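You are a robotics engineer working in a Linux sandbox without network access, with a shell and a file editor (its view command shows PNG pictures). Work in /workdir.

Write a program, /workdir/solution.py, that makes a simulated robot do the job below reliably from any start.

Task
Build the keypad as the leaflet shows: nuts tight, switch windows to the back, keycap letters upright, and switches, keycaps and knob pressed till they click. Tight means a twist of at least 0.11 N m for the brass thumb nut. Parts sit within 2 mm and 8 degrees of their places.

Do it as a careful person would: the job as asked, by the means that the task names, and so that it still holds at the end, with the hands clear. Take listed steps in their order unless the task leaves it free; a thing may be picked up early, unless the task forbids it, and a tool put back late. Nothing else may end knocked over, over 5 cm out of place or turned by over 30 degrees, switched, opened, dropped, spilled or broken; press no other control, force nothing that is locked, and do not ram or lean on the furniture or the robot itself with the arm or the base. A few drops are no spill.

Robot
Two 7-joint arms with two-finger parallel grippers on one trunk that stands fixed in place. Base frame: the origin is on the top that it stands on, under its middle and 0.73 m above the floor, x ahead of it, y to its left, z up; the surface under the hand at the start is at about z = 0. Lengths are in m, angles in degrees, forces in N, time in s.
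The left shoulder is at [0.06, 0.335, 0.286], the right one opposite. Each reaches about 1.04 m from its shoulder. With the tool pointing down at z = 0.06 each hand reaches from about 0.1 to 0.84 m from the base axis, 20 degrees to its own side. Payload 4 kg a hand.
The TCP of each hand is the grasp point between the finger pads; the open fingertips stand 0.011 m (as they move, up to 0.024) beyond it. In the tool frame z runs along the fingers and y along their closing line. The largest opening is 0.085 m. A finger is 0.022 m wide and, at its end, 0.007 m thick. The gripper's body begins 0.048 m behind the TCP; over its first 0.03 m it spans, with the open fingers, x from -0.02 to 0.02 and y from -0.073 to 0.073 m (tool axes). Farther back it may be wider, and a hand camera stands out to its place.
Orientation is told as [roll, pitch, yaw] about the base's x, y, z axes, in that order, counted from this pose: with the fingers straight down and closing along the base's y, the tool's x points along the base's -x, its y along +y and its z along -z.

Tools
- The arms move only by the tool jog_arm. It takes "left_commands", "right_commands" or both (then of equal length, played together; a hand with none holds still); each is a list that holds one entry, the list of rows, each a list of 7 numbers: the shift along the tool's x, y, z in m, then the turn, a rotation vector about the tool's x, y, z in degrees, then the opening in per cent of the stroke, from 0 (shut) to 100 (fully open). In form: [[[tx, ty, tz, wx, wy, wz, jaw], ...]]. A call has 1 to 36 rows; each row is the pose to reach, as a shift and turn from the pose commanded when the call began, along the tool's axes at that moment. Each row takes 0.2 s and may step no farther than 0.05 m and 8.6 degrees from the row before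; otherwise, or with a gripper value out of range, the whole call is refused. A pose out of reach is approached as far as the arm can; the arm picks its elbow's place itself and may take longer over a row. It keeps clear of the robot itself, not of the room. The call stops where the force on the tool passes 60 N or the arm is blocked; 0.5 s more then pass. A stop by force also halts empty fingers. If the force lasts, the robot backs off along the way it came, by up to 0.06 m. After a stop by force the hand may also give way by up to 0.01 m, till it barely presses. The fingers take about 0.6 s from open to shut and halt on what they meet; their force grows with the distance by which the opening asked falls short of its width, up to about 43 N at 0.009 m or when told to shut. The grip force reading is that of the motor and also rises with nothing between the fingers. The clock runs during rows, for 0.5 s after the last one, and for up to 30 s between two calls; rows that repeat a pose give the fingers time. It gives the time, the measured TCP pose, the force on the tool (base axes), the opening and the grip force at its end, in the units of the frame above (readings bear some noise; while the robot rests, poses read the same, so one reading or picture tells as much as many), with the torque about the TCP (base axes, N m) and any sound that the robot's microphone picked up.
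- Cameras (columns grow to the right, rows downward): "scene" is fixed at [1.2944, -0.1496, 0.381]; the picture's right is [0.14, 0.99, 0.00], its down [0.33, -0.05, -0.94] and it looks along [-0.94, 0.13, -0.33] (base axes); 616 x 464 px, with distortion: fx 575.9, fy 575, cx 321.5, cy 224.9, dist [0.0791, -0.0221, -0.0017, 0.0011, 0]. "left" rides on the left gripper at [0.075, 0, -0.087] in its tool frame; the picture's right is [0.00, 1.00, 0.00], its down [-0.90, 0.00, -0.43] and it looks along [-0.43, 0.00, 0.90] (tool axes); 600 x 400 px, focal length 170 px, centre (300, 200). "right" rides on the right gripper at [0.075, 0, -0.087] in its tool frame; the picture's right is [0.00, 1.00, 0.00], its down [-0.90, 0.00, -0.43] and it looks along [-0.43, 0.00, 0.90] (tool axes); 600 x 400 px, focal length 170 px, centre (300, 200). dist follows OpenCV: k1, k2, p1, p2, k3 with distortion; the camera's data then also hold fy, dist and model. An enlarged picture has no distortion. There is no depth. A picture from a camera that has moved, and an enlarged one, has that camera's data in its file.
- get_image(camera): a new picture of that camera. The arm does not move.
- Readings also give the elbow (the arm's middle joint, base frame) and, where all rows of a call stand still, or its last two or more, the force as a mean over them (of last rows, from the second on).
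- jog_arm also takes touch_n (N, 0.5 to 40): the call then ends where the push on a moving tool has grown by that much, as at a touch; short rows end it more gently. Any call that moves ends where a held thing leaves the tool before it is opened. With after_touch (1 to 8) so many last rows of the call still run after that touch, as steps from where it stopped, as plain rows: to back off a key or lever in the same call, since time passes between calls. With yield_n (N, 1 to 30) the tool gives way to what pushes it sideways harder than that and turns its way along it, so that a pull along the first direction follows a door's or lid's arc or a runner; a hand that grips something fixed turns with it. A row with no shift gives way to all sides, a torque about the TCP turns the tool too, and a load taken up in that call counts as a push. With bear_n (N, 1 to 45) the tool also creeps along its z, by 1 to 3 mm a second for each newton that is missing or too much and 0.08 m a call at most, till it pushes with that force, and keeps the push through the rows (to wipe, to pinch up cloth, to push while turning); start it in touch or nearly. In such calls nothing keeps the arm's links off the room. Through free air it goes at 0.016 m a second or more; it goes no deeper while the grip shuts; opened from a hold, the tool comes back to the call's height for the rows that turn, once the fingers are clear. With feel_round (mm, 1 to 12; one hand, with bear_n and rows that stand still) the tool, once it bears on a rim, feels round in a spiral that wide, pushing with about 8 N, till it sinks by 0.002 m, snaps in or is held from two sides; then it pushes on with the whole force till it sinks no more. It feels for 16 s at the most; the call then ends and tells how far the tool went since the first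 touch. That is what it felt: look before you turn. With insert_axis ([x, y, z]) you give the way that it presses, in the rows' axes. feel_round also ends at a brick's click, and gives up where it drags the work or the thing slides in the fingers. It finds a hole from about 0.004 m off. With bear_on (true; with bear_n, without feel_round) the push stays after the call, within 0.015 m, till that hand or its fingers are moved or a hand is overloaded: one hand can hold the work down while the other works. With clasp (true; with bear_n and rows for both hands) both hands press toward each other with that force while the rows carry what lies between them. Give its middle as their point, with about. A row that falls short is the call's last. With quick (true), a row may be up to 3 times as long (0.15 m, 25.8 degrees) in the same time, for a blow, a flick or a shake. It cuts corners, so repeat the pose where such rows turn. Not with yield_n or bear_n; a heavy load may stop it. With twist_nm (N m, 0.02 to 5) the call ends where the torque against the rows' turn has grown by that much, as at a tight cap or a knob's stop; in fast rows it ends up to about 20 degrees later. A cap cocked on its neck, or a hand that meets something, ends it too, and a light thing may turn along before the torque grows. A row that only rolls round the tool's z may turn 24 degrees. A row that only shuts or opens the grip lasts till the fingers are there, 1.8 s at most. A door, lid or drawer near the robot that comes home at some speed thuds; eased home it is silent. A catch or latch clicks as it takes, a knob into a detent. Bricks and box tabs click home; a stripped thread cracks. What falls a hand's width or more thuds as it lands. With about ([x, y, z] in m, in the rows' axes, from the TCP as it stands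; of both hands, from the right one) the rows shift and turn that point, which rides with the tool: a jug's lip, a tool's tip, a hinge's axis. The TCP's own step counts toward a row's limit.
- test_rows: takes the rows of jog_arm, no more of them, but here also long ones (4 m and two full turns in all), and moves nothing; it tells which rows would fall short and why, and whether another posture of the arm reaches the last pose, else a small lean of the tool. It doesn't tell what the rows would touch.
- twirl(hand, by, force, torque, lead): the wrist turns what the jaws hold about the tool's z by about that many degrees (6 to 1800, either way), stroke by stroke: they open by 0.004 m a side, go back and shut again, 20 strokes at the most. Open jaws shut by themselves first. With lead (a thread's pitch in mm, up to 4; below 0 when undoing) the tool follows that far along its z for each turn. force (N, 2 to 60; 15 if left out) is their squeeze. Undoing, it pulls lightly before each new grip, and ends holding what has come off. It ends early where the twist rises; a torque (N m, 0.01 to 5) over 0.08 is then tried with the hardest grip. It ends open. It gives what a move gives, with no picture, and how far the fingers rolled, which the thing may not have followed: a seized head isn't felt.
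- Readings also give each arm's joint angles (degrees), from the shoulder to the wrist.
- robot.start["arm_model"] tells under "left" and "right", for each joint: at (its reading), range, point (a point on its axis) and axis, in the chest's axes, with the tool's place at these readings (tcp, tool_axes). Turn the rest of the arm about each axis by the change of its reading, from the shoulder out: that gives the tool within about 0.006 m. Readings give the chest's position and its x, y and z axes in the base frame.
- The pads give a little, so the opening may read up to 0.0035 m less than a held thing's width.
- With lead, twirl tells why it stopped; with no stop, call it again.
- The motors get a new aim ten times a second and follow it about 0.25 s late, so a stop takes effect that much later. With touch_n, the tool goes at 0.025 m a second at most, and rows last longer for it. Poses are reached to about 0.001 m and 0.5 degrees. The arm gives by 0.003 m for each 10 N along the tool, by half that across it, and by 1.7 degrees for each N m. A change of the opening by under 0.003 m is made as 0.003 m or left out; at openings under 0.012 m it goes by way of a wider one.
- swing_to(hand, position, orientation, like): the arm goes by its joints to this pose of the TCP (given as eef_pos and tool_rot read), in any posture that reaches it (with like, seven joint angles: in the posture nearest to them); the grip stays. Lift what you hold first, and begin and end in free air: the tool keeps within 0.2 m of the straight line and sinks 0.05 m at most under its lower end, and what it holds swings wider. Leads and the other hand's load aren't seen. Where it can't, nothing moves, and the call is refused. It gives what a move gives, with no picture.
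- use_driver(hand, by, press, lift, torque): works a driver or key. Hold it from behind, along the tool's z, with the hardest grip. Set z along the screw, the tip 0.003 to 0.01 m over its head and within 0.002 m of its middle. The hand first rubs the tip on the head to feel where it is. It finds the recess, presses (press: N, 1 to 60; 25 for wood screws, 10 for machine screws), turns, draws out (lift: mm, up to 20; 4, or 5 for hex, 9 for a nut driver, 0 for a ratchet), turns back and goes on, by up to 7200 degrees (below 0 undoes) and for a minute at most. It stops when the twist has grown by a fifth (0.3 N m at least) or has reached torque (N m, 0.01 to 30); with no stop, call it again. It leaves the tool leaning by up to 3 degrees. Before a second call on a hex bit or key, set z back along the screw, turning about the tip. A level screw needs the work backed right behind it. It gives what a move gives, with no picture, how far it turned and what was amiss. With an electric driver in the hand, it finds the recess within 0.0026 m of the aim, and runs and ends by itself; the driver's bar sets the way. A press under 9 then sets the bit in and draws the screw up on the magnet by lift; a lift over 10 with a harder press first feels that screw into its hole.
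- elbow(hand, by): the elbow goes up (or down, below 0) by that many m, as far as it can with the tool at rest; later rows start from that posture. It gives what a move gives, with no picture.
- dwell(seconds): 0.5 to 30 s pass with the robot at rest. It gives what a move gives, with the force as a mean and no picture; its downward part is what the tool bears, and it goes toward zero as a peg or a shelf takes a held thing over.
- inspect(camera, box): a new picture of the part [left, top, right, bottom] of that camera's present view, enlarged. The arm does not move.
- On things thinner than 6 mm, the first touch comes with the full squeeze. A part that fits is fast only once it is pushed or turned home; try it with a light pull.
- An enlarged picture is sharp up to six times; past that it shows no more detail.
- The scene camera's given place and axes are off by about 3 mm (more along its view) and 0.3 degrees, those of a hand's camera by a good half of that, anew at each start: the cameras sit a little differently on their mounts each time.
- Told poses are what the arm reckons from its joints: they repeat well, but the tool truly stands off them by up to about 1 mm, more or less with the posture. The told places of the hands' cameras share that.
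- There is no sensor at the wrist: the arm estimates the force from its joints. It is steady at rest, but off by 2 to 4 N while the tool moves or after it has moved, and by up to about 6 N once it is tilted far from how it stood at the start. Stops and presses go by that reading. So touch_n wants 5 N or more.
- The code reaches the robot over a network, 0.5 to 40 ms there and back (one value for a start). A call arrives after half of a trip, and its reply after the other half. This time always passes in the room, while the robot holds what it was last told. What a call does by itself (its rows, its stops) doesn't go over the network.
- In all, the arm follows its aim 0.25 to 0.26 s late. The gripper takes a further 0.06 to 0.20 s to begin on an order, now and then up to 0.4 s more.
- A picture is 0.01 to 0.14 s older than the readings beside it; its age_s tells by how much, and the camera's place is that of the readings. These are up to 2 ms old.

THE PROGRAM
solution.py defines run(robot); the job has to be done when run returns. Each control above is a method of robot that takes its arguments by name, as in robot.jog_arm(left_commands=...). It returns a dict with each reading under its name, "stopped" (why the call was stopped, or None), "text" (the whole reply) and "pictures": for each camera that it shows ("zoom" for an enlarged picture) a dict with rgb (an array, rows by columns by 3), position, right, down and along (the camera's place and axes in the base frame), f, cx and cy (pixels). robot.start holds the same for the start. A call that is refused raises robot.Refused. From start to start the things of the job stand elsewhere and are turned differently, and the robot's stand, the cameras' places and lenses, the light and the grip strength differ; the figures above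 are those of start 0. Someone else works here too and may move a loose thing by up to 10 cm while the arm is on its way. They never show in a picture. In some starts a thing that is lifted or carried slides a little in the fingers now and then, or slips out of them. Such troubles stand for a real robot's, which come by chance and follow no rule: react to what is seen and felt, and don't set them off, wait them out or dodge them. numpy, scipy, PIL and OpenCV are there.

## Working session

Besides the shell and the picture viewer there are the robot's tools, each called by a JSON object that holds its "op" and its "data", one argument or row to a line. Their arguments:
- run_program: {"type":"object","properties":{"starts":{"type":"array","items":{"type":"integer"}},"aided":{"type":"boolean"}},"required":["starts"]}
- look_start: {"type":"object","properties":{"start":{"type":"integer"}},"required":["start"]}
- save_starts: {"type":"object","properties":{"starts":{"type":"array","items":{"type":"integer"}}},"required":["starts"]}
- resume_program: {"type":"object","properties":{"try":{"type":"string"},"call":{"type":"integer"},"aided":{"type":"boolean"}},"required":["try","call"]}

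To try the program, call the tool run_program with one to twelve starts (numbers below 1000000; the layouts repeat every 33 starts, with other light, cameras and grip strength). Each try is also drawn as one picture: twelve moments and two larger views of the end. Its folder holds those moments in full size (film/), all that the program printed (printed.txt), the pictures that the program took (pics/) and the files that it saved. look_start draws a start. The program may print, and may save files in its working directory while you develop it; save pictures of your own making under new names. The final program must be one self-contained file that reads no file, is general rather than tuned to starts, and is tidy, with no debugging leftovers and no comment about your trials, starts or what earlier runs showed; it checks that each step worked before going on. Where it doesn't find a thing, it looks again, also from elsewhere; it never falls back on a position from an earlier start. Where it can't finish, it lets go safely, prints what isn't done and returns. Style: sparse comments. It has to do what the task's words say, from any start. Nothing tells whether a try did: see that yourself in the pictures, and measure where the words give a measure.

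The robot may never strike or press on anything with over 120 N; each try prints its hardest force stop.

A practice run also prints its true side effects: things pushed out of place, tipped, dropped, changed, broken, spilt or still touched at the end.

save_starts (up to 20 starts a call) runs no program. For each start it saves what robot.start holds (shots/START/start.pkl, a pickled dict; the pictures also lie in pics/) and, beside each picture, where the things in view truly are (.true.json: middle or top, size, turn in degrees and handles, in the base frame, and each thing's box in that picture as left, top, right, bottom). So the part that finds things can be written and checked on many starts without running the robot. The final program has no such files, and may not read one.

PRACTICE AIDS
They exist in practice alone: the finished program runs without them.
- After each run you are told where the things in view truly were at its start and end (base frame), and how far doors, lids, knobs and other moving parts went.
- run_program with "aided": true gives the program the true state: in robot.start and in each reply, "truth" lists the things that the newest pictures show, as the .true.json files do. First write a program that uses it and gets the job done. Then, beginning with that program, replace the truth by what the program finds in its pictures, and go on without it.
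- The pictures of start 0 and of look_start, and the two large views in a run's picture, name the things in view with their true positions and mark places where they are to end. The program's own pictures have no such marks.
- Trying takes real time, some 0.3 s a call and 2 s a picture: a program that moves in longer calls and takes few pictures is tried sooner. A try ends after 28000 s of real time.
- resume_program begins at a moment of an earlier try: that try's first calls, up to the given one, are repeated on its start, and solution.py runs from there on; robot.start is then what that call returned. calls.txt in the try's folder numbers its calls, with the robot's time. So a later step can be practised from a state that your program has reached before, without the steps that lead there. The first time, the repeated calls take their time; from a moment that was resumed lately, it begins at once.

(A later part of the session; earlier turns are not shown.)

```bash
cd /workdir; sed -n 1580,2086p solution.py
```

```text
        def aside(T, play):
            costs = part.costs + self.releases(part.ways_down, part.grips, part.widths.max())[1].min(0)
            return self.cheapest(part, self.arms, T @ part.twins, part.grips, part.widths, costs, play)

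        return straight, aside

    def plan(self, part):
        for play, grasp in itertools.product((PLAY, 1.5 * MM), self.grasps(part)):
            if stance := grasp(part.at, play):
                return stance
        return part.small and self.snatching(part)

    def snatching(self, part):
        """Any grasp that gets a small part out of a tight place, with the pads on its outermost corners."""
        options = []
        for yaw in range(0, 360, 10):
            corners = apply(turn(Z, -yaw) @ part.at, part.shape.corners) / MM
            y = corners[:, 1]
            outer = corners[(y > y.max() - 0.3) | (y < y.min() + 0.3)]
            middle, (length, width, height) = (outer.min(0) + outer.max(0)) / 2, np.ptp(outer, axis=0)
            grips = pinches(width, (0,), middle, (length / 2 + 2, height / 2), range(-60, 61, 15), (1.5, 3, 4.5, 6), OFFSETS)
            options += [(inv(part.at) @ turn(Z, yaw) @ grip, width * MM, 3 * cost + length) for grip, _, cost in grips]
        return self.cheapest(part, self.arms, part.at[None], *map(np.array, zip(*options)), 2 * MM)

    def approach(self, arm, T, joints):
        off, turned = apart(arm.aim, T)
        if off < 0.01 and turned < 10:
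            arm.move(T)
        else:
            self.travel(arm, T, joints)

    def poking(self, part, arms, points, leans, costs=0, onward=lambda arm, tool: 0):
        """How shut fingers can stand at one of some points, given in a part's frame, or None."""
        tools = np.array([turn(Z, heading(part.at) + bearing) @ turn(Y, lean) @ turn(Z, yaw) @ DOWN @ shift(z=-fingertip(0))
                          for lean in leans for bearing in range(0, 360 if lean else 1, 45) for yaw in SQUARE])
        tools[:, 2, 3] += 0.6 * MM - lowest(placed(tools, hand_bulk(2 * MM)))
        costs = np.add.outer(np.broadcast_to(costs, len(points)), 10 * (1 + tools[:, 2, 2])).ravel()
        tools = np.concatenate([pose(point) @ tools for point in apply(part.at, points)])
        return self.cheapest(part, arms, part.at[None], inv(part.at) @ tools, np.zeros(len(tools)), costs, MM,
                             lambda arm, i, k: onward(arm, tools[k]))

    def poke(self, stance, height):
        arm, tool = stance.arm, stance.at @ stance.grip
        arm.grip(0)
        self.approach(arm, UP @ tool, stance.joints)
        arm.move(shift(z=height) @ tool, 0.005, touch_n=15)

    def shove(self, part):
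        """Moves a part that no hand can take toward open room, with shut fingers behind it or on its top."""
        def room(way):
            return sum(weight * clearance(placed(pose(step * way) @ part.at, part.bulk), things, 0.03)
                       for step in steps for weight, things in ((3, self.fixed()), (1, obstacles)))

        def lane(arm, tool):
            tools = np.array([pose(step * side) @ tool for side in (Z, way) for step in steps])
            hand = placed(np.r_[tools, [UP @ tools[-1]]], hand_bulk(2 * MM))
            return arm.reach(tool, tools[-1], UP @ tools[-1])[0] if clearance(hand, obstacles) > MM else np.inf

        def behind():
            outline = ConvexHull((corners - part.middle)[:, :2]).equations
            edge = np.min(-outline[:, 2] / np.maximum(-outline[:, :2] @ way[:2], 1e-6))
            heights = np.arange(2 * MM, max(corners[:, 2].max() - 2 * MM, 3 * MM), 2 * MM)
            points = np.array([(*(part.middle - (edge + gap) * way)[:2], z) for gap in (0.012, 0.018) for z in heights])
            return self.poking(part, self.arms, apply(inv(part.at), points), (0, 25, 45), 200 * points[:, 2], lane)

        def on_top():
            return self.poking(part, self.arms, [(0, 0, part.top + 6 * MM)], (0, 25), 0, lane)

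        obstacles, corners, steps = self.obstacles(part)[1:], apply(part.at, part.shape.corners), np.linspace(0.005, 0.04, 8)
        ways = sorted((turn(Z, a)[:3, 0] for a in range(0, 360, 15)), key=room, reverse=True)[:14]
        means = [(behind, 0, {"touch_n": 10})]
        part.shoves += 1
        if not part.small and part.shoves % 3:
            means.insert(0, (on_top, -8 * MM, {"bear_n": 7}))
        for (placing, height, feel), way in itertools.product(means, ways):
            if stance := placing():
                self.tried += [stance.at @ stance.grip] * 3
                self.poke(stance, height)
                stance.arm.move(pose(steps[-1] * way) @ stance.arm.aim, 0.003, **feel)
                stance.arm.move(UP @ stance.arm.aim, 0.008)
                part.at = pose((steps[-1] - 6 * MM) * way) @ part.at
                return

    def pick(self, part):
        for spot in [spot for spot in self.spots if norm(spot.point - part.middle) < 0.04 and spot.strength > 0.4]:
            if spot in self.spots:
                self.study(spot)
        for _ in range(3):
            stance, before = self.plan(part), part.at
            if not stance:
                if part.found_anew and clearance(placed(part.at, part.bulk), self.fixed()) > -4 * MM:
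                    self.shove(part)
                self.forget(part)
                raise Trouble(f"no hand can take the {part.name}")
            arm, tool = stance.arm, stance.at @ stance.grip
            arm.grip(stance.width + 2 * stance.play)
            self.approach(arm, tool @ BACK, stance.joints)
            self.review(arm, part)
            moved = part.at @ inv(before)
            off, turned = apart(tool, moved @ tool)
            if off < 3 * MM and turned < 6:
                break
        tool = moved @ tool
        arm.move(tool, 0.005, touch_n=12)
        if MM < (inv(arm.tool) @ tool)[2, 3] < 2.5 * MM:
            arm.move(pose((tool - arm.tool)[:3, 3]) @ tool)
        if (inv(arm.tool) @ tool)[2, 3] > 1.5 * MM or apart(arm.tool, tool)[0] > 2.5 * MM:
            self.tried += [tool] * 3
            arm.move(tool @ BACK, 0.008)
            self.forget(part)
            self.rummage(part, part.missed_at)
            raise Trouble(f"the fingers met something at the {part.name}")
        self.tried.append(tool)
        arm.take(part, stance.width)
        arm.hold = pose((inv(arm.tool) @ tool)[:3, 3] * [1, 0, 1]) @ inv(stance.grip)
        part.at, part.known = None, False
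        arm.move(UP @ tool, 0.008)
        self.check_hold(arm)
        return arm

    def check_hold(self, arm, least=0.4):
        """Measures how the part sits in the fingers."""
        part, guess = arm.load, arm.tool @ arm.hold
        views, axes, pinch = self.views(arm, part, guess), arm.tool[:3, :3], apply(inv(arm.hold), 0.02 * Z)
        T, agreement = fit(part.detail, guess, views, (2, 0.3, 1, 0.5, 3, 0.5), 1.5 * MM, axes)
        if agreement < 0.75:
            loose = (8, 0.03, 8, 1, 40, 1)
            for x, z, pitch in itertools.product((0, -3, 3), (0, 4), (0, -20, 20)):
                start = nudged(guess, np.r_[axes @ (x, 0, z) * MM, np.radians(pitch) * axes[:, 1]], pinch)
                start = fit(part.shape, start, views, loose, 4 * MM, axes)[0]
                slid, better = fit(part.detail, guess, views, loose, 2 * MM, axes, start=start)
                better -= 0.1 + apart(guess, slid)[1] / 300
                if better > agreement:
                    T, agreement = slid, better
        if agreement < least:
            raise Trouble(f"the {part.name} sits badly in the fingers")
        arm.hold = inv(arm.tool) @ T

    def sites(self, part):
        """Free poses on the table that both hands reach, each with a cost."""
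        points = np.array([(x, y, 0) for x in np.arange(0.2, 0.65, 0.015) for y in np.arange(-0.3, 0.31, 0.015)])
        obstacles, (length, depth, _) = self.obstacles(part)[1:], part.shape.half
        spine = [(x * (length - depth), 0, 0.01) for x in ((0,) if part.small else np.linspace(-1, 1, 5))]
        for yaw in range(0, 180, 20):
            laid = points + apply(turn(Z, yaw), spine)[:, None]
            room = np.min([norm(np.maximum(np.abs(apply(inv(box), laid)) - box[3, :3], 0)) - box[3, 3]
                           for box in obstacles], (0, 1)) - depth
            cost = 100 * np.maximum(0.05 - room, 0) + 10 * norm(points - (0.4, 0, 0))
            cost[room < 0.008] = np.inf
            for _ in range(5):
                k = cost.argmin()
                if cost[k] < np.inf:
                    yield from ((flat(*points[k], yaw + back), cost[k]) for back in (0, 180))
                cost[norm(points - points[k]) < 0.06] = np.inf

    def put_aside(self, arm, drawback=None):
        """Lays the held part down, as nearly upright as the grip allows, and best where it can go on to its seat."""
        def onward(arm, i, k):
            if drawback:
                return 3 * drawback(poses[i])
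            return 0 if poses[i, 2, 2] < 0.8 or straight(pose(poses[i, :3, 3] * (1, 1, 0)) @ turn(Z, heading(poses[i])), PLAY) else 2.5

        part, grip, obstacles = arm.load, inv(arm.hold)[None], self.obstacles()[1:]
        ways = np.array([*part.ways_down, part.grounded(DOWN @ arm.hold)])
        falls, costs = (column[:, 0] for column in self.releases(ways, grip, arm.width))
        costs[-1] = 100 if part.small or np.isinf(costs[0]) else np.inf
        options = [(site @ shift(z=fall) @ T, cost + more + 2 * (site @ T)[0, 2]) for site, more in self.sites(part)
                   for T, fall, cost in zip(ways, falls, costs) if cost < np.inf
                   and (part.small or clearance(placed(site @ T, part.bulk), obstacles) > 0.007)]
        poses, costs = np.array([T for T, _ in options]), np.array([[cost] for _, cost in options])
        straight = self.grasps(part)[0]
        stance = options and self.cheapest(part, [arm], poses, grip, [arm.width], costs, PLAY, onward)
        if not stance:
            raise Trouble(f"there is no room for the {part.name}")
        self.approach(arm, UP @ stance.at @ stance.grip, stance.joints)
        self.check_hold(arm, 0)
        arm.move(shift(z=-0.5 * MM) @ stance.at @ inv(arm.hold), 0.004, touch_n=10)
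        self.let_go(arm, stance.at, PLAY)
        self.forget(part)

    def let_go(self, arm, T, play):
        arm.grip(arm.width + 2 * play)
        arm.load.at, arm.load = T, None
        arm.move(arm.aim @ BACK, 0.008)


# ---------------------------------------------------------------- the assembly

SEATED = 2.3 * MM
TRIES = 30
EASY = 3.5


class Builder(Handler):
    def sight_keypad(self, arm, views, without=None):
        """Measures anew where the keypad stands, as this arm reckons it; gives its shape."""
        shape, screens = Shape(0), []
        for part in self.parts:
            if part.done and part is not without:
                shape.join(part.detail, part.seat[:3, 3])
                if part.kind == "plate":
                    shape.above(BASE_TOP + 3)
            elif part.mounted:
                screens += [(part.shape, shift(z=z) @ part.at) for z in (0, part.proud)]
        shape.done()
        for view in views if arm.load else ():
            for box in placed(view.tool @ arm.hold, arm.load.bulk, MM):
                view.cover(hull(box))
        near = [shift(x * MM, y * MM) for x, y in ((0, 0), (0, 2), (0, -2), (2, 0), (-2, 0))]
        far = [nudged(np.eye(4), np.radians([0, 0, 0, 0, 0, -yaw]), np.array([*stud, 0]) * MM)
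               for yaw in (2, 4, 6) for stud in STUDS] + [shift(x * MM, y * MM) for x in (4, -4) for y in (4, -4)]
        best = 0, None
        for k, start in enumerate(near + far):
            if best[0] < (0.85 if k < len(near) else 0.75):
                best = max(best, fit(shape, self.base.at, views, (3, 3, 0.01, 0.01, 0.01, 2), 2 * MM, screens=screens,
                                     start=self.base.at @ start)[::-1], key=first)
        self.base.known = best[0] > 0.5
        if not self.base.known:
            raise Trouble("the keypad is not where it was")
        self.set_keypad(best[1])
        return shape

    def set_keypad(self, T):
        for part in self.parts:
            if part.mounted:
                part.at = None if T is None else T @ part.seat

    def find_keypad(self):
        top, T = [part for part in self.parts[:3] if part.mounted][-1], self.base.at
        self.set_keypad(None)
        top.at, top.known = T @ top.seat, False
        try:
            self.find(top)
            T, self.base.known = flat(*top.at[:2, 3], 0, heading(top.at)), True
        finally:
            self.set_keypad(T)

    def seat_views(self, arm, part):
        return [arm.look(apply(self.base.at, point), zoom) for point, zoom in ((part.seat[:3, 3], 5), (0.02 * Z, 3))]

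    def side_views(self, arm):
        """Pictures of the keypad from both sides, past the long part in the hand."""
        start = arm.aim
        for y in (0.055, -0.045):
            for x in (0, 0.03, -0.03):
                T = pose(self.base.at[:3, :3] @ (x, y, 0)) @ start
                joints = arm.follow(arm.joints, T)
                if arm.leeway(joints).min() > 1 and clearance(arm.bulk(joints), self.obstacles()) > 0.006:
                    arm.move(T)
                    break
            yield from (arm.look(apply(self.base.at, np.array([*stud, 20]) * MM), 4) for stud in STUDS)

    def height(self, arm, part):
        """How far a mounted part is seen to stand over its seat."""
        views, before = self.seat_views(arm, part), self.base.at
        shape = self.sight_keypad(arm, views, part)
        fits = [(*fit(part.detail, shift(z=z) @ keypad @ part.seat, views, (0.2, 1, 2, 0.5, 0.5, 2), 1.5 * MM,
                      arm.tool[:3, :3], [(shape, keypad)]), keypad)
                for keypad in [self.base.at] + [before] * (not part.small) for z in {0, part.proud / 2, part.proud}]
        T, agreement, keypad = max(fits, key=itemgetter(1))
        self.set_keypad(keypad)
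        if agreement < 0.4:
            raise part.missing(part.at)
        return (T - part.at)[2, 3]

    def line_up(self, arm, seat):
        """The tool pose that puts the held part on a seat, from fresh pictures of both."""
        views = self.seat_views(arm, arm.load) if arm.load.small else list(self.side_views(arm))
        self.sight_keypad(arm, views)
        arm.move(shift(z=0.025) @ self.base.at @ seat @ inv(arm.hold))
        self.check_hold(arm)
        return self.base.at @ seat @ inv(arm.hold)

    def lower(self, arm, goal):
        """Lets the held part down, rubbing it round if it rides on a rim; tells whether it went in."""
        part, top, rubbing, arm.clicked = arm.load, 0.023, [], False
        for radius, slack in np.array([(1, 1), (1.7, 1.3), (2.4, 1.5), (0, 1.7)]) * MM:
            arm.jog(rubbing + [shift(z=z) @ goal for z in np.linspace(top, part.proud - 2.5 * MM, 12)], touch_n=15)
            height = (arm.tool - goal)[2, 3]
            if arm.clicked or height < part.proud + slack * (3 if part.kind == "knob" else 1):
                return True
            above, top = (height - MM, height - 2 * MM) if part.small else (0.018, 0.011)
            rubbing = [shift(r * np.cos(6 * a), r * np.sin(6 * a), z) @ goal @ turn(Z, 500 * r * np.sin(4 * a))
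                       for a, z in np.linspace((0, above), (np.pi, top), 24) for r in [radius * np.sin(a)]]
            arm.move(rubbing[0] if radius else UP @ goal, 0.008)
        return False

    def mount(self, arm):
        """Puts the held part on its seat, or aside if the grip won't do."""
        part = arm.load
        harmless_fall = shift(z=0 if part.small else MM)
        for _ in range(3):
            stance = self.seating(arm, part, harmless_fall @ inv(arm.hold), arm.width)
            if not stance:
                return self.put_aside(arm)
            self.tried.append(stance.at @ stance.grip)
            self.approach(arm, UP @ stance.at @ stance.grip, stance.joints)
            goal = self.line_up(arm, inv(self.base.at) @ stance.at)
            if apart(arm.aim, goal)[1] > 7:
                arm.move(shift(z=0.02) @ arm.aim)
            elif self.lower(arm, goal):
                break
        else:
            raise Trouble(f"the {part.name} does not go in")
        if part.snaps:
            self.press(arm)
        # Some push is kept till the fingers are open, so that they don't pull the part back out.
        arm.move(shift(z=(arm.tool - goal)[2, 3] - 1.5 * MM) @ goal, 0.002)
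        self.let_go(arm, self.base.at @ part.seat, MM if part.small else PLAY)
        part.mounted, part.clicked = True, part.snaps and arm.clicked
        part.done = part.clicked or self.height(arm, part) < SEATED and not part.proud

    def press(self, arm):
        """Pushes down ever harder, till something has clicked."""
        for _ in range(9):
            if not arm.clicked and arm.read("contact_force")[2] < 46:
                arm.move(shift(z=-3.5 * MM) @ arm.aim, 0.002)

    def push_home(self, part):
        """Tells by touch whether a part is down on its seat; a push fit is pressed first and must have clicked."""
        self.free_hands()
        stance = self.poking(part, self.arms, [(0.04 * (not part.small), 0.012 * (not part.small), part.top)], [0])
        if not stance:
            raise Trouble(f"no hand can press the {part.name}")
        arm, tool = stance.arm, stance.at @ stance.grip
        arm.clicked = False
        self.poke(stance, -3 * MM)
        if part.snaps:
            self.press(arm)
        down = abs((arm.tool - tool)[2, 3] + 0.6 * MM) < (SEATED if part.kind == "nut" else 1.5 * MM)
        arm.move(UP @ tool, 0.008)
        if not part.snaps:
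            return down
        part.clicked = arm.clicked or part.clicked and down
        return part.clicked

    def turnings(self, nut, choices=1, margin=0.02):
        """Ways to turn a nut: a cost, a stance, half a stroke, and a stance in which the other hand bars the keypad's way."""
        yaws, width, end = np.arange(0, 360, 15), nut.widths[0], np.sign(nut.seat[0, 3])
        options, obstacles = [], self.obstacles(nut)
        grips = np.array([shift(z=0.006 + fingertip(width)) @ turn(Z, yaw) @ DOWN for yaw in yaws])
        tools, hand = np.array([nut.at @ grips, UP @ nut.at @ grips]), hand_bulk(width + 2 * PLAY, width)
        free = [clearance(placed(T, hand), obstacles) > 2 * MM for T in tools.swapaxes(0, 1)]
        room = np.min(np.where(free, 90, np.minimum(np.abs(wrap(yaws[:, None] - yaws)), 90)), 1) - 15
        for arm, most in itertools.product(self.arms, (75, 45)):
            cost, joints = arm.reach(*tools)
            half = np.minimum(np.minimum(room, most), arm.leeway(joints)[:, 6] - 25)
            cost += np.where(half < 45, np.inf, (75 - half) / 20 + 1 - end * grips[:, 0, 0]) + self.staleness(tools[0], 0.01)
            options += [((rank, cost[k]), Stance(cost[k], arm, nut.at, grips[k], width, PLAY, joints[k]), half[k])
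                        for rank, k in enumerate(np.argsort(cost)[:2 * choices:2]) if cost[k] < np.inf]
        beside = [end * np.array([-x, y, 0]) * MM + 4 * MM * Z for x in (72, 40) for y in (41, 47)]
        for _, stance, half in sorted(options, key=first):
            swept = stance.arm.bulk(stance.joints + np.outer(np.linspace(-half, half, 7), np.eye(7)[6]), hand)
            if clearance(stance.arm.bulk(stance.joints, []), obstacles) < 0.01:
                continue
            self.fixtures["hand"] = joined(placed(np.array([np.eye(4), UP]), swept, margin))
            barring = self.poking(self.base, [self.other(stance.arm)], beside, (15, 30, 45))
            del self.fixtures["hand"]
            if barring:
                crossed = stance.arm.side * (apply(barring.at @ barring.grip, -WRIST * Z) - nut.at[:3, 3])[1]
                yield stance.cost + barring.cost + 20 * max(crossed + 0.05, 0), stance, half, barring

    def screw(self, nut):
        """Runs a nut down and tightens it; tells whether it is tight and on the plate."""
        plans = list(self.turnings(nut, 2)) or list(self.turnings(nut, 8, 0.012))
        if not plans:
            raise Trouble(f"no hand can turn the {nut.name}")
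        _, (_, arm, _, grip, width, play, joints), half, barring = min(plans, key=first)
        self.tried += [nut.at @ grip, barring.at @ barring.grip]
        self.poke(barring, 4 * MM)
        barring.arm.busy = True
        arm.grip(width + 2 * play)
        self.approach(arm, UP @ nut.at @ grip, joints)
        to_go = 360 * (min(self.height(arm, nut) - 0.5 * MM, nut.proud) / PITCH - 0.25)
        arm.roll(-half)
        arm.move(nut.at @ grip @ turn(Z, -half), 0.005, touch_n=15)
        tight = False
        while not tight and to_go > -1500:
            before = nut.at
            if to_go > 0:
                arm.spin(2 * half, width - 5 * MM)
            else:
                tight = arm.tighten(2 * half)
            to_go -= half * (4 if to_go > 0 else 2)
            self.sight_keypad(arm, self.seat_views(arm, nut))
            if apart(before, nut.at)[1] > 2:
                to_go = min(to_go, 0)
            arm.move(nut.at @ grip @ turn(Z, -half))
        arm.move(UP @ arm.aim)
        return tight and (self.height(arm, nut) < SEATED or self.push_home(nut))

    def awkwardness(self, T):
        """The cost of the hardest step with the base at this pose; inf if the hands can't do every step there."""
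        kept = [part.at for part in self.parts], self.fixtures, self.tried
        self.fixtures = {name: placed(np.eye(4), boxes, 5 * MM * (name not in ("block", "rest")))
                         for name, boxes in self.fixtures.items()}
        self.base.at, self.tried, worst = T, [], EASY
        for part in self.parts[1:]:
            seatings = (self.seating(arm, part, part.grips[k], part.widths[k])
                        for k in np.flatnonzero(part.straight & (part.costs < 2.5)) for arm in self.arms)
            if worst < np.inf and not any(seatings):
                worst = np.inf
            part.at, least = T @ part.seat, np.inf
            if worst < np.inf and part.kind == "nut":
                for cost, *_ in self.turnings(part):
                    if (least := min(least, cost)) < worst:
                        break
                worst = max(worst, least)
        for part, at in zip(self.parts, kept[0]):
            part.at = at
        self.fixtures, self.tried = kept[1:]
        return worst - EASY

    def advance(self, part):
        """Takes the next step with a part."""
        self.free_hands()
        if "block" not in self.fixtures:
            self.survey()
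        if self.base.mounted and not self.base.known:
            self.find_keypad()
        if part.mounted and part.kind == "nut":
            part.done = self.screw(part)
        elif part.mounted:
            part.mounted = part.done = self.push_home(part)
            if not part.done:
                self.forget(part)
        elif part is self.base:
            self.find(part)
            part.mounted = part.done = min(self.awkwardness(part.at), TRIES / 2) < part.tries
            if not part.done:
                self.put_aside(self.pick(part), self.awkwardness)
        else:
            self.find(part)
            self.mount(self.pick(part))

    def free_hands(self):
        """Draws the hands back from the work and from each other, and lays down what they hold."""
        for arm in sorted(self.arms, key=lambda arm: arm.busy):
            if arm.busy or clearance(arm.bulk(arm.joints), self.obstacles()) < 0.008:
                if not arm.load and arm.opening > arm.asked + 2 * MM:
                    arm.grip(arm.opening + PLAY)
                arm.move(UP @ arm.aim if arm.load or arm.busy else arm.aim @ BACK, 0.008)
            arm.busy, other = False, self.other(arm)
            if other.busy:
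                with suppress(Trouble):
                    self.park(arm, placed(UP @ UP, other.bulk(other.joints)))
        for arm in self.arms:
            if arm.load:
                self.put_aside(arm)

    def next_part(self):
        """The first part that still needs work. A push fit beside which a pop was heard does so anew."""
        pressed = [part for part in self.parts[:4:-1] if part.mounted]
        for arm in self.arms:
            if arm.popped_at is not None and pressed:
                min(pressed, key=lambda part: norm((part.at[:3, 3] - arm.popped_at)[:2]).round(4)).done = False
            arm.popped_at = None
        waiting = [part for part in self.parts if not part.done and not (part.mounted and part.tries >= TRIES)]
        return waiting[0] if waiting and waiting[0].tries < TRIES else None

    def attempt(self, step, *arguments):
        try:
            step(*arguments)
        except (Trouble, self.robot.Refused, ValueError, cv2.error) as trouble:
            print(trouble)

    def withdraw(self, arm):
        if arm.load:
            arm.move(shift(z=-arm.aim[2, 3]) @ arm.aim, 0.005, touch_n=10)
            self.let_go(arm, arm.tool @ arm.hold, PLAY)
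        if lowest(arm.bulk(arm.joints)) < 0.12:
            self.park(arm, bulk(3000, 3000, (0, 100)))

    def look_over(self):
        """A last look at the whole keypad: a part that isn't seen on its seat needs work anew."""
        self.free_hands()
        arm = self.vantage(self.base.middle, 0.26)
        self.sight_keypad(arm, self.views(arm, self.base, self.base.at))
        for part in self.parts:
            if part.kind in ("keycap", "knob"):
                T, quality = self.compare(arm, part)
                part.done = quality > 0.4 and norm((T - part.at)[:2, 3]) < 6 * MM

    def build(self):
        looks = 0
        while part := self.next_part():
            part.tries += 1
            if part.tries == 1:
                self.tried = []
            self.attempt(self.advance, part)
            if all(part.done for part in self.parts) and (looks := looks + 1) < 3:
                self.attempt(self.look_over)

    def finish(self):
        self.attempt(self.free_hands)
        for arm in sorted(self.arms, key=lambda arm: not arm.load):
            self.attempt(self.withdraw, arm)
        undone = [part.name for part in self.parts if not part.done]
        print(f"Not done: {', '.join(undone)}." if undone else "The keypad is built.")


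def run(robot):
    builder = Builder(robot)
    try:
        builder.build()
    finally:
        builder.finish()
```

{"op": "run_program", "data": {
  "starts": [257,258,259,260,261,262,263,264,265,266]
}}

```text
start 257: the program ran to its end; ended at 1140 s after 713 calls; force stops 3, the hardest at 69 N; side effects: none; picture: runs/053_start257/film.png
truly, at the start (base frame, m): keypad base middle [0.231, -0.013, 0.016], turned -34.0 degrees; keypad circuit board middle [0.142, 0.175, 0.01], turned 25.0 degrees; switch plate middle [0.351, 0.192, 0.019], turned -102.0 degrees; brass thumb nut middle [0.219, 0.356, 0.006], turned -1.0 degrees; brass thumb nut middle [0.458, 0.221, 0.006], turned -180.0 degrees; yellow key switch middle [0.369, 0.073, 0.009], turned 96.0 degrees; red key switch middle [0.42, -0.319, 0.009], turned 77.0 degrees; green key switch middle [0.4, -0.007, 0.009], turned -19.0 degrees; blue key switch middle [0.268, -0.115, 0.008], turned -174.0 degrees; purple key switch middle [0.267, -0.442, 0.009], turned 103.0 degrees; red keycap middle [0.428, -0.24, 0.005], turned 111.0 degrees; green keycap middle [0.361, -0.404, 0.005], turned -98.0 degrees; blue keycap middle [0.207, -0.192, 0.005], turned 10.0 degrees; purple keycap middle [0.283, -0.217, 0.019], turned 129.0 degrees; volume knob middle [0.188, 0.312, 0.008], turned 169.0 degrees; keypad leaflet middle [0.582, -0.071, 0.133], turned -86.0 degrees
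truly, at the end (base frame, m): keypad base middle [0.212, -0.026, 0.016], turned -55.0 degrees; keypad circuit board middle [0.212, -0.026, 0.024], turned -55.0 degrees; switch plate middle [0.212, -0.026, 0.018], turned -55.0 degrees; brass thumb nut middle [0.263, -0.085, 0.027], turned -67.0 degrees; brass thumb nut middle [0.174, 0.043, 0.027], turned 98.0 degrees; yellow key switch middle [0.206, -0.033, 0.022], turned -56.0 degrees; red key switch middle [0.42, -0.319, 0.009], turned 77.0 degrees; green key switch middle [0.195, -0.018, 0.022], turned -55.0 degrees; blue key switch middle [0.142, -0.143, 0.008], turned -167.0 degrees; purple key switch middle [0.267, -0.442, 0.009], turned 103.0 degrees; red keycap middle [0.369, -0.255, 0.005], turned 118.0 degrees; green keycap middle [0.361, -0.404, 0.005], turned -98.0 degrees; blue keycap middle [0.207, -0.192, 0.005], turned 10.0 degrees; purple keycap middle [0.261, -0.234, 0.019], turned 138.0 degrees; volume knob middle [0.188, 0.312, 0.008], turned 169.0 degrees; keypad leaflet middle [0.39, 0.002, 0.133], turned -65.0 degrees
the right arm did not get through
the right arm did not get through
the right arm did not get through
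the right arm did not get through
the right arm did not get through
the right arm did not get through
the right arm did not get through
the right arm did not get through
the right arm did not get through
the right arm did not get through
the right arm did not get through
the right arm did not get through
the right arm did not get through
the right arm did not get through
the right arm did not get through
the right arm did not get through
the right arm did not get through
the right arm did not get through
the right arm did not get through
the right arm did not get through
the right arm did not get through
the right arm did not get through
the right arm did not get through
Not done: blue switch, red switch, purple switch, green keycap, yellow keycap, blue keycap, red keycap, purple keycap, knob.

start 258: the program ran to its end; ended at 1129 s after 741 calls; force stops 0; side effects: none; picture: runs/053_start258/film.png
truly, at the start (base frame, m): keypad base middle [0.363, -0.241, 0.016], turned -146.0 degrees; keypad circuit board middle [0.164, -0.046, 0.023], turned -22.0 degrees; switch plate middle [0.16, 0.082, 0.019], turned 0.0 degrees; brass thumb nut middle [0.295, -0.042, 0.006], turned 23.0 degrees; brass thumb nut middle [0.151, 0.145, 0.006], turned -2.0 degrees; yellow key switch middle [0.72, 0.099, 0.009], turned 159.0 degrees; red key switch middle [0.805, 0.039, 0.009], turned 111.0 degrees; green key switch middle [0.524, -0.066, 0.009], turned -152.0 degrees; blue key switch middle [0.578, -0.095, 0.009], turned -67.0 degrees; purple key switch middle [0.455, 0.08, 0.009], turned 53.0 degrees; yellow keycap middle [0.882, -0.048, 0.005], turned -168.0 degrees; red keycap middle [0.414, 0.091, 0.005], turned 137.0 degrees; green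 keycap middle [0.728, 0.149, 0.005], turned 88.0 degrees; blue keycap middle [0.457, -0.012, 0.005], turned 113.0 degrees; purple keycap middle [0.777, -0.032, 0.005], turned 80.0 degrees; volume knob middle [0.043, 0.138, 0.008], turned -111.0 degrees
truly, at the end (base frame, m): keypad base middle [0.388, -0.139, 0.016], turned -174.0 degrees; keypad circuit board middle [0.389, -0.139, 0.024], turned -174.0 degrees; switch plate middle [0.389, -0.139, 0.018], turned -174.0 degrees; brass thumb nut middle [0.312, -0.156, 0.027], turned 7.0 degrees; brass thumb nut middle [0.467, -0.139, 0.027], turned -115.0 degrees; yellow key switch middle [0.386, -0.13, 0.022], turned -174.0 degrees; red key switch middle [0.388, -0.149, 0.022], turned -174.0 degrees; green key switch middle [0.405, -0.128, 0.022], turned -174.0 degrees; blue key switch middle [0.367, -0.132, 0.022], turned -174.0 degrees; purple key switch middle [0.335, -0.136, 0.022], turned -174.0 degrees; yellow keycap middle [0.386, -0.13, 0.033], turned -174.0 degrees; red keycap middle [0.388, -0.149, 0.033], turned -174.0 degrees; green keycap middle [0.405, -0.128, 0.033], turned -174.0 degrees; blue keycap middle [0.367, -0.132, 0.033], turned -174.0 degrees; purple keycap middle [0.335, -0.136, 0.033], turned -174.0 degrees; volume knob middle [0.435, -0.134, 0.031], turned 87.0 degrees
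The keypad is built.

start 259: the program ran to its end; ended at 964 s after 691 calls; force stops 0; side effects: none; picture: runs/053_start259/film.png
truly, at the start (base frame, m): keypad base middle [0.375, 0.135, 0.016], turned -108.0 degrees; keypad circuit board middle [0.276, 0.345, 0.019], turned 10.0 degrees; switch plate middle [0.472, 0.338, 0.019], turned -63.0 degrees; brass thumb nut middle [0.243, 0.156, 0.006], turned -92.0 degrees; brass thumb nut middle [0.242, 0.026, 0.006], turned -149.0 degrees; yellow key switch middle [0.47, 0.016, 0.009], turned -178.0 degrees; red key switch middle [0.202, -0.05, 0.008], turned 2.0 degrees; green key switch middle [0.386, -0.199, 0.009], turned 130.0 degrees; blue key switch middle [0.384, -0.098, 0.009], turned 70.0 degrees; purple key switch middle [0.206, -0.126, 0.009], turned 171.0 degrees; red keycap middle [0.192, -0.014, 0.005], turned -136.0 degrees; blue keycap middle [0.295, -0.248, 0.019], turned -93.0 degrees; purple keycap middle [0.241, -0.187, 0.011], turned 143.0 degrees; volume knob middle [0.195, 0.111, 0.008], turned -74.0 degrees; keypad leaflet middle [0.591, 0.007, 0.133], turned -90.0 degrees; board rest middle [0.428, 0.331, 0.008], turned -63.0 degrees
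truly, at the end (base frame, m): keypad base middle [0.375, 0.137, 0.016], turned -112.0 degrees; keypad circuit board middle [0.375, 0.137, 0.024], turned -112.0 degrees; switch plate middle [0.375, 0.138, 0.018], turned -112.0 degrees; brass thumb nut middle [0.353, 0.062, 0.027], turned -142.0 degrees; brass thumb nut middle [0.412, 0.206, 0.027], turned -118.0 degrees; yellow key switch middle [0.365, 0.139, 0.022], turned -113.0 degrees; red key switch middle [0.383, 0.132, 0.022], turned -112.0 degrees; green key switch middle [0.373, 0.157, 0.022], turned -112.0 degrees; blue key switch middle [0.358, 0.122, 0.022], turned -112.0 degrees; purple key switch middle [0.346, 0.092, 0.022], turned -112.0 degrees; yellow keycap middle [0.365, 0.139, 0.033], turned -112.0 degrees; red keycap middle [0.383, 0.132, 0.033], turned -112.0 degrees; green keycap middle [0.373, 0.157, 0.033], turned -113.0 degrees; blue keycap middle [0.358, 0.122, 0.033], turned -112.0 degrees; purple keycap middle [0.346, 0.092, 0.033], turned -112.0 degrees; volume knob middle [0.393, 0.18, 0.031], turned -171.0 degrees
The keypad is built.

start 260: the program ran to its end; ended at 1582 s after 1041 calls; force stops 0; side effects: none; picture: runs/053_start260/film.png
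truly, at the start (base frame, m): keypad base middle [0.596, 0.008, 0.016], turned -97.0 degrees; keypad circuit board middle [0.761, 0.248, 0.02], turned -89.0 degrees; switch plate middle [0.792, 0.031, 0.019], turned 167.0 degrees; brass thumb nut middle [0.792, -0.102, 0.006], turned 87.0 degrees; brass thumb nut middle [0.601, 0.169, 0.006], turned 33.0 degrees; yellow key switch middle [0.216, 0.062, 0.009], turned -164.0 degrees; red key switch middle [0.44, 0.122, 0.009], turned 150.0 degrees; green key switch middle [0.58, 0.181, 0.008], turned -175.0 degrees; blue key switch middle [0.501, 0.061, 0.008], turned 34.0 degrees; purple key switch middle [0.519, -0.059, 0.009], turned -96.0 degrees; yellow keycap middle [0.333, 0.24, 0.005], turned -164.0 degrees; red keycap middle [0.526, 0.064, 0.005], turned -48.0 degrees; green keycap middle [0.344, -0.115, 0.005], turned 142.0 degrees; blue keycap middle [0.239, -0.186, 0.005], turned -80.0 degrees; purple keycap middle [0.381, -0.03, 0.019], turned -41.0 degrees; keypad leaflet middle [0.495, -0.265, 0.133], turned 175.0 degrees
truly, at the end (base frame, m): keypad base middle [0.589, 0.04, 0.016], turned -125.0 degrees; keypad circuit board middle [0.589, 0.04, 0.024], turned -125.0 degrees; switch plate middle [0.589, 0.04, 0.018], turned -125.0 degrees; brass thumb nut middle [0.64, 0.1, 0.027], turned 69.0 degrees; brass thumb nut middle [0.55, -0.028, 0.027], turned -14.0 degrees; red key switch middle [0.596, 0.033, 0.022], turned -125.0 degrees; green key switch middle [0.591, 0.06, 0.022], turned -125.0 degrees; blue key switch middle [0.569, 0.029, 0.022], turned -125.0 degrees; purple key switch middle [0.551, 0.002, 0.022], turned -125.0 degrees; yellow keycap middle [0.58, 0.044, 0.033], turned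 -125.0 degrees; red keycap middle [0.596, 0.033, 0.033], turned -125.0 degrees; green keycap middle [0.591, 0.06, 0.033], turned -125.0 degrees; blue keycap middle [0.569, 0.029, 0.033], turned -125.0 degrees; purple keycap middle [0.551, 0.002, 0.033], turned -125.0 degrees; volume knob middle [0.615, 0.078, 0.031], turned -7.0 degrees; black parts block middle [0.366, -0.009, 0.007], turned 180.0 degrees
the keypad is not where it was
the right arm did not get through
the blue switch is not where it should be
The keypad is built.

start 261: the program ran to its end; ended at 1261 s after 856 calls; force stops 0; side effects: none; picture: runs/053_start261/film.png
truly, at the start (base frame, m): keypad base middle [0.428, 0.152, 0.016], turned -8.0 degrees; keypad circuit board middle [0.714, 0.15, 0.01], turned 96.0 degrees; switch plate middle [0.788, -0.099, 0.019], turned -179.0 degrees; brass thumb nut middle [0.618, 0.148, 0.006], turned -142.0 degrees; brass thumb nut middle [0.544, -0.008, 0.006], turned -99.0 degrees; yellow key switch middle [0.571, -0.119, 0.009], turned -166.0 degrees; red key switch middle [0.076, -0.051, 0.009], turned -69.0 degrees; green key switch middle [0.363, -0.128, 0.009], turned 36.0 degrees; blue key switch middle [0.159, 0.112, 0.009], turned -25.0 degrees; purple key switch middle [0.604, 0.029, 0.009], turned 68.0 degrees; yellow keycap middle [0.218, -0.019, 0.019], turned -44.0 degrees; red keycap middle [0.239, -0.116, 0.005], turned -172.0 degrees; green keycap middle [0.196, 0.013, 0.019], turned -168.0 degrees; blue keycap middle [0.1, 0.067, 0.005], turned 44.0 degrees; purple keycap middle [0.416, -0.105, 0.005], turned 22.0 degrees; volume knob middle [0.621, -0.116, 0.008], turned -167.0 degrees
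truly, at the end (base frame, m): keypad base middle [0.424, 0.15, 0.016], turned -12.0 degrees; keypad circuit board middle [0.424, 0.15, 0.024], turned -12.0 degrees; switch plate middle [0.424, 0.15, 0.018], turned -12.0 degrees; brass thumb nut middle [0.502, 0.141, 0.027], turned 172.0 degrees; brass thumb nut middle [0.349, 0.175, 0.027], turned -80.0 degrees; yellow key switch middle [0.424, 0.14, 0.022], turned -12.0 degrees; red key switch middle [0.428, 0.159, 0.022], turned -12.0 degrees; green key switch middle [0.405, 0.144, 0.022], turned -12.0 degrees; purple key switch middle [0.474, 0.129, 0.022], turned -12.0 degrees; yellow keycap middle [0.424, 0.14, 0.033], turned -12.0 degrees; red keycap middle [0.428, 0.159, 0.033], turned -12.0 degrees; green keycap middle [0.405, 0.144, 0.033], turned -12.0 degrees; blue keycap middle [0.442, 0.136, 0.033], turned -12.0 degrees; purple keycap middle [0.474, 0.129, 0.033], turned -13.0 degrees; volume knob middle [0.379, 0.16, 0.031], turned -119.0 degrees; black parts block middle [0.255, -0.023, 0.007], turned -173.0 degrees
the red switch is not where it should be
the green keycap is not where it should be
the yellow keycap is not where it should be
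the yellow keycap is not where it should be
The keypad is built.

start 262: the program ran to its end; ended at 990 s after 688 calls; force stops 0; side effects: none; picture: runs/053_start262/film.png
truly, at the start (base frame, m): keypad base middle [0.357, -0.041, 0.016], turned -170.0 degrees; keypad circuit board middle [0.172, 0.272, 0.01], turned 72.0 degrees; switch plate middle [0.392, 0.159, 0.019], turned -94.0 degrees; brass thumb nut middle [0.487, 0.299, 0.006], turned -174.0 degrees; brass thumb nut middle [0.214, -0.048, 0.006], turned -96.0 degrees; yellow key switch middle [0.163, -0.217, 0.009], turned 161.0 degrees; red key switch middle [0.414, -0.422, 0.009], turned -49.0 degrees; green key switch middle [0.287, -0.477, 0.009], turned -108.0 degrees; blue key switch middle [0.145, -0.03, 0.009], turned 50.0 degrees; purple key switch middle [0.375, 0.029, 0.009], turned -77.0 degrees; yellow keycap middle [0.435, -0.177, 0.005], turned 103.0 degrees; red keycap middle [0.413, -0.302, 0.005], turned -47.0 degrees; green keycap middle [0.395, -0.121, 0.005], turned -89.0 degrees; blue keycap middle [0.215, -0.267, 0.005], turned -97.0 degrees; purple keycap middle [0.447, -0.113, 0.005], turned 168.0 degrees; volume knob middle [0.293, 0.315, 0.008], turned -105.0 degrees
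truly, at the end (base frame, m): keypad base middle [0.359, -0.04, 0.016], turned -173.0 degrees; keypad circuit board middle [0.359, -0.04, 0.024], turned -172.0 degrees; switch plate middle [0.359, -0.04, 0.018], turned -173.0 degrees; brass thumb nut middle [0.283, -0.058, 0.027], turned 89.0 degrees; brass thumb nut middle [0.437, -0.038, 0.027], turned -104.0 degrees; yellow key switch middle [0.356, -0.03, 0.022], turned -173.0 degrees; red key switch middle [0.359, -0.049, 0.022], turned -173.0 degrees; green key switch middle [0.375, -0.028, 0.022], turned -173.0 degrees; blue key switch middle [0.337, -0.033, 0.022], turned -173.0 degrees; purple key switch middle [0.306, -0.037, 0.022], turned -172.0 degrees; yellow keycap middle [0.356, -0.03, 0.033], turned -173.0 degrees; red keycap middle [0.359, -0.049, 0.033], turned -172.0 degrees; green keycap middle [0.375, -0.028, 0.033], turned -173.0 degrees; blue keycap middle [0.337, -0.033, 0.033], turned -172.0 degrees; purple keycap middle [0.306, -0.037, 0.033], turned -172.0 degrees; volume knob middle [0.405, -0.034, 0.031], turned -112.0 degrees
the blue keycap is not where it should be
The keypad is built.

start 263: the program ran to its end; ended at 1309 s after 939 calls; force stops 0; side effects: none; picture: runs/053_start263/film.png
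truly, at the start (base frame, m): keypad base middle [0.209, 0.087, 0.016], turned 120.0 degrees; keypad circuit board middle [0.154, 0.406, 0.01], turned -90.0 degrees; switch plate middle [0.371, 0.266, 0.019], turned -80.0 degrees; brass thumb nut middle [0.182, 0.216, 0.006], turned 26.0 degrees; brass thumb nut middle [0.061, 0.075, 0.006], turned 114.0 degrees; yellow key switch middle [0.105, -0.05, 0.009], turned 172.0 degrees; red key switch middle [0.154, -0.27, 0.009], turned 81.0 degrees; green key switch middle [0.289, -0.44, 0.009], turned -124.0 degrees; blue key switch middle [0.393, -0.098, 0.009], turned 131.0 degrees; purple key switch middle [0.334, -0.133, 0.009], turned 101.0 degrees; yellow keycap middle [0.068, -0.041, 0.005], turned 102.0 degrees; red keycap middle [0.346, -0.093, 0.005], turned -47.0 degrees; green keycap middle [0.412, -0.264, 0.005], turned 174.0 degrees; blue keycap middle [0.188, -0.033, 0.005], turned -18.0 degrees; purple keycap middle [0.121, -0.199, 0.005], turned 72.0 degrees; volume knob middle [0.335, -0.042, 0.008], turned -8.0 degrees
truly, at the end (base frame, m): keypad base middle [0.298, 0.057, 0.016], turned 178.0 degrees; switch plate middle [0.298, 0.057, 0.018], turned 178.0 degrees; brass thumb nut middle [0.376, 0.046, 0.027], turned -24.0 degrees; brass thumb nut middle [0.22, 0.052, 0.027], turned 100.0 degrees; green key switch middle [0.316, 0.066, 0.022], turned 178.0 degrees; blue key switch middle [0.277, 0.068, 0.022], turned 178.0 degrees; purple key switch middle [0.246, 0.069, 0.022], turned 178.0 degrees; yellow keycap middle [0.297, 0.067, 0.033], turned 178.0 degrees; red keycap middle [0.296, 0.048, 0.033], turned 178.0 degrees; green keycap middle [0.316, 0.066, 0.033], turned 178.0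 degrees; blue keycap middle [0.277, 0.068, 0.033], turned 177.0 degrees; purple keycap middle [0.246, 0.069, 0.033], turned 178.0 degrees; volume knob middle [0.344, 0.055, 0.031], turned 1.0 degrees; board rest middle [0.327, 0.271, 0.008], turned -80.0 degrees; keypad leaflet middle [0.576, 0.013, 0.133], turned -96.0 degrees; black parts block middle [0.255, -0.25, 0.007], turned -90.0 degrees
the right nut is not where it should be
the yellow keycap sits badly in the fingers
the yellow keycap is not where it should be
The keypad is built.

start 264: the program ran to its end; ended at 1288 s after 888 calls; force stops 0; side effects: none; picture: runs/053_start264/film.png
truly, at the start (base frame, m): keypad base middle [0.442, -0.014, 0.016], turned -15.0 degrees; keypad circuit board middle [0.089, -0.128, 0.018], turned 26.0 degrees; switch plate middle [0.204, 0.035, 0.019], turned 11.0 degrees; brass thumb nut middle [0.184, -0.185, 0.006], turned -55.0 degrees; brass thumb nut middle [0.353, -0.112, 0.006], turned -85.0 degrees; yellow key switch middle [0.489, 0.158, 0.009], turned 149.0 degrees; red key switch middle [0.661, -0.059, 0.009], turned 17.0 degrees; green key switch middle [0.541, 0.06, 0.009], turned -88.0 degrees; blue key switch middle [0.801, -0.065, 0.008], turned -170.0 degrees; purple key switch middle [0.403, 0.07, 0.009], turned 30.0 degrees; yellow keycap middle [0.69, 0.19, 0.005], turned -149.0 degrees; red keycap middle [0.78, -0.132, 0.005], turned -103.0 degrees; green keycap middle [0.605, 0.105, 0.005], turned 150.0 degrees; blue keycap middle [0.595, -0.187, 0.005], turned -89.0 degrees; purple keycap middle [0.513, -0.174, 0.005], turned -171.0 degrees; volume knob middle [0.414, -0.116, 0.008], turned -126.0 degrees
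truly, at the end (base frame, m): keypad base middle [0.444, -0.015, 0.016], turned -15.0 degrees; keypad circuit board middle [0.444, -0.015, 0.024], turned -15.0 degrees; switch plate middle [0.444, -0.015, 0.018], turned -15.0 degrees; brass thumb nut middle [0.521, -0.028, 0.027], turned -40.0 degrees; brass thumb nut middle [0.371, 0.013, 0.027], turned -79.0 degrees; yellow key switch middle [0.444, -0.025, 0.022], turned -15.0 degrees; red key switch middle [0.449, -0.007, 0.022], turned -15.0 degrees; green key switch middle [0.425, -0.02, 0.022], turned -15.0 degrees; purple key switch middle [0.493, -0.038, 0.022], turned -15.0 degrees; yellow keycap middle [0.444, -0.025, 0.033], turned -15.0 degrees; red keycap middle [0.449, -0.007, 0.033], turned -15.0 degrees; green keycap middle [0.425, -0.02, 0.033], turned -15.0 degrees; blue keycap middle [0.462, -0.03, 0.033], turned -15.0 degrees; purple keycap middle [0.493, -0.038, 0.033], turned -15.0 degrees; volume knob middle [0.399, -0.003, 0.031], turned -118.0 degrees; keypad leaflet middle [0.54, 0.321, 0.133], turned 0.0 degrees
The keypad is built.

start 265: the program ran to its end; ended at 1184 s after 814 calls; force stops 0; side effects: none; picture: runs/053_start265/film.png
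truly, at the start (base frame, m): keypad base middle [0.563, 0.108, 0.016], turned -167.0 degrees; keypad circuit board middle [0.697, 0.148, 0.01], turned 91.0 degrees; switch plate middle [0.785, -0.068, 0.019], turned 177.0 degrees; brass thumb nut middle [0.467, -0.006, 0.006], turned 124.0 degrees; brass thumb nut middle [0.523, 0.011, 0.006], turned -163.0 degrees; yellow key switch middle [0.428, -0.13, 0.009], turned -167.0 degrees; red key switch middle [0.441, 0.14, 0.009], turned 131.0 degrees; green key switch middle [0.543, -0.035, 0.009], turned 38.0 degrees; blue key switch middle [0.211, 0.082, 0.009], turned 108.0 degrees; purple key switch middle [0.613, 0.03, 0.009], turned -116.0 degrees; yellow keycap middle [0.497, -0.09, 0.005], turned -25.0 degrees; red keycap middle [0.285, -0.243, 0.005], turned -61.0 degrees; green keycap middle [0.556, -0.073, 0.005], turned 115.0 degrees; blue keycap middle [0.445, -0.027, 0.005], turned 114.0 degrees; purple keycap middle [0.389, 0.155, 0.005], turned -94.0 degrees; volume knob middle [0.589, -0.013, 0.008], turned 20.0 degrees
truly, at the end (base frame, m): keypad base middle [0.566, 0.112, 0.016], turned -172.0 degrees; keypad circuit board middle [0.567, 0.112, 0.024], turned -172.0 degrees; switch plate middle [0.566, 0.113, 0.018], turned -172.0 degrees; brass thumb nut middle [0.645, 0.115, 0.027], turned 106.0 degrees; brass thumb nut middle [0.49, 0.094, 0.027], turned -174.0 degrees; yellow key switch middle [0.563, 0.122, 0.022], turned -172.0 degrees; red key switch middle [0.566, 0.103, 0.022], turned -172.0 degrees; green key switch middle [0.582, 0.124, 0.022], turned -172.0 degrees; purple key switch middle [0.513, 0.115, 0.022], turned -172.0 degrees; yellow keycap middle [0.563, 0.122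, 0.033], turned -172.0 degrees; red keycap middle [0.566, 0.103, 0.033], turned -172.0 degrees; green keycap middle [0.582, 0.124, 0.033], turned -172.0 degrees; blue keycap middle [0.544, 0.119, 0.033], turned -172.0 degrees; purple keycap middle [0.513, 0.115, 0.033], turned -172.0 degrees; volume knob middle [0.612, 0.119, 0.031], turned 22.0 degrees; board rest middle [0.801, -0.027, 0.008], turned 177.0 degrees
the green switch is not where it should be
the green switch is not where it should be
the yellow keycap is not where it should be
The keypad is built.

start 266: the program ran to its end; ended at 1071 s after 776 calls; force stops 0; side effects: none; picture: runs/053_start266/film.png
truly, at the start (base frame, m): keypad base middle [0.617, -0.121, 0.016], turned 164.0 degrees; keypad circuit board middle [0.639, -0.017, 0.01], turned -176.0 degrees; switch plate middle [0.828, -0.14, 0.019], turned 178.0 degrees; brass thumb nut middle [0.841, 0.073, 0.006], turned -5.0 degrees; brass thumb nut middle [0.623, 0.087, 0.006], turned 3.0 degrees; yellow key switch middle [0.376, -0.156, 0.009], turned -8.0 degrees; red key switch middle [0.239, 0.116, 0.009], turned 20.0 degrees; green key switch middle [0.523, 0.126, 0.009], turned -41.0 degrees; blue key switch middle [0.5, 0.013, 0.009], turned 118.0 degrees; purple key switch middle [0.483, -0.111, 0.009], turned 65.0 degrees; yellow keycap middle [0.617, 0.158, 0.005], turned -2.0 degrees; red keycap middle [0.397, -0.114, 0.005], turned 58.0 degrees; green keycap middle [0.465, 0.078, 0.005], turned 141.0 degrees; blue keycap middle [0.281, -0.089, 0.005], turned -118.0 degrees; purple keycap middle [0.295, 0.158, 0.005], turned 91.0 degrees; volume knob middle [0.566, 0.125, 0.008], turned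 64.0 degrees
truly, at the end (base frame, m): keypad base middle [0.441, 0.18, 0.016], turned -148.0 degrees; keypad circuit board middle [0.441, 0.18, 0.024], turned -148.0 degrees; switch plate middle [0.441, 0.18, 0.018], turned -147.0 degrees; brass thumb nut middle [0.511, 0.215, 0.027], turned -9.0 degrees; brass thumb nut middle [0.379, 0.131, 0.027], turned -75.0 degrees; yellow key switch middle [0.434, 0.187, 0.022], turned -148.0 degrees; red key switch middle [0.445, 0.171, 0.022], turned -147.0 degrees; green key switch middle [0.45, 0.197, 0.022], turned -147.0 degrees; blue key switch middle [0.418, 0.177, 0.022], turned -147.0 degrees; purple key switch middle [0.391, 0.159, 0.022], turned -147.0 degrees; yellow keycap middle [0.434, 0.187, 0.033], turned -148.0 degrees; red keycap middle [0.445, 0.171, 0.033], turned -148.0 degrees; green keycap middle [0.45, 0.197, 0.033], turned -148.0 degrees; blue keycap middle [0.418, 0.177, 0.033], turned -147.0 degrees; purple keycap middle [0.391, 0.159, 0.033], turned -148.0 degrees; volume knob middle [0.48, 0.205, 0.031], turned 90.0 degrees
The keypad is built.
```

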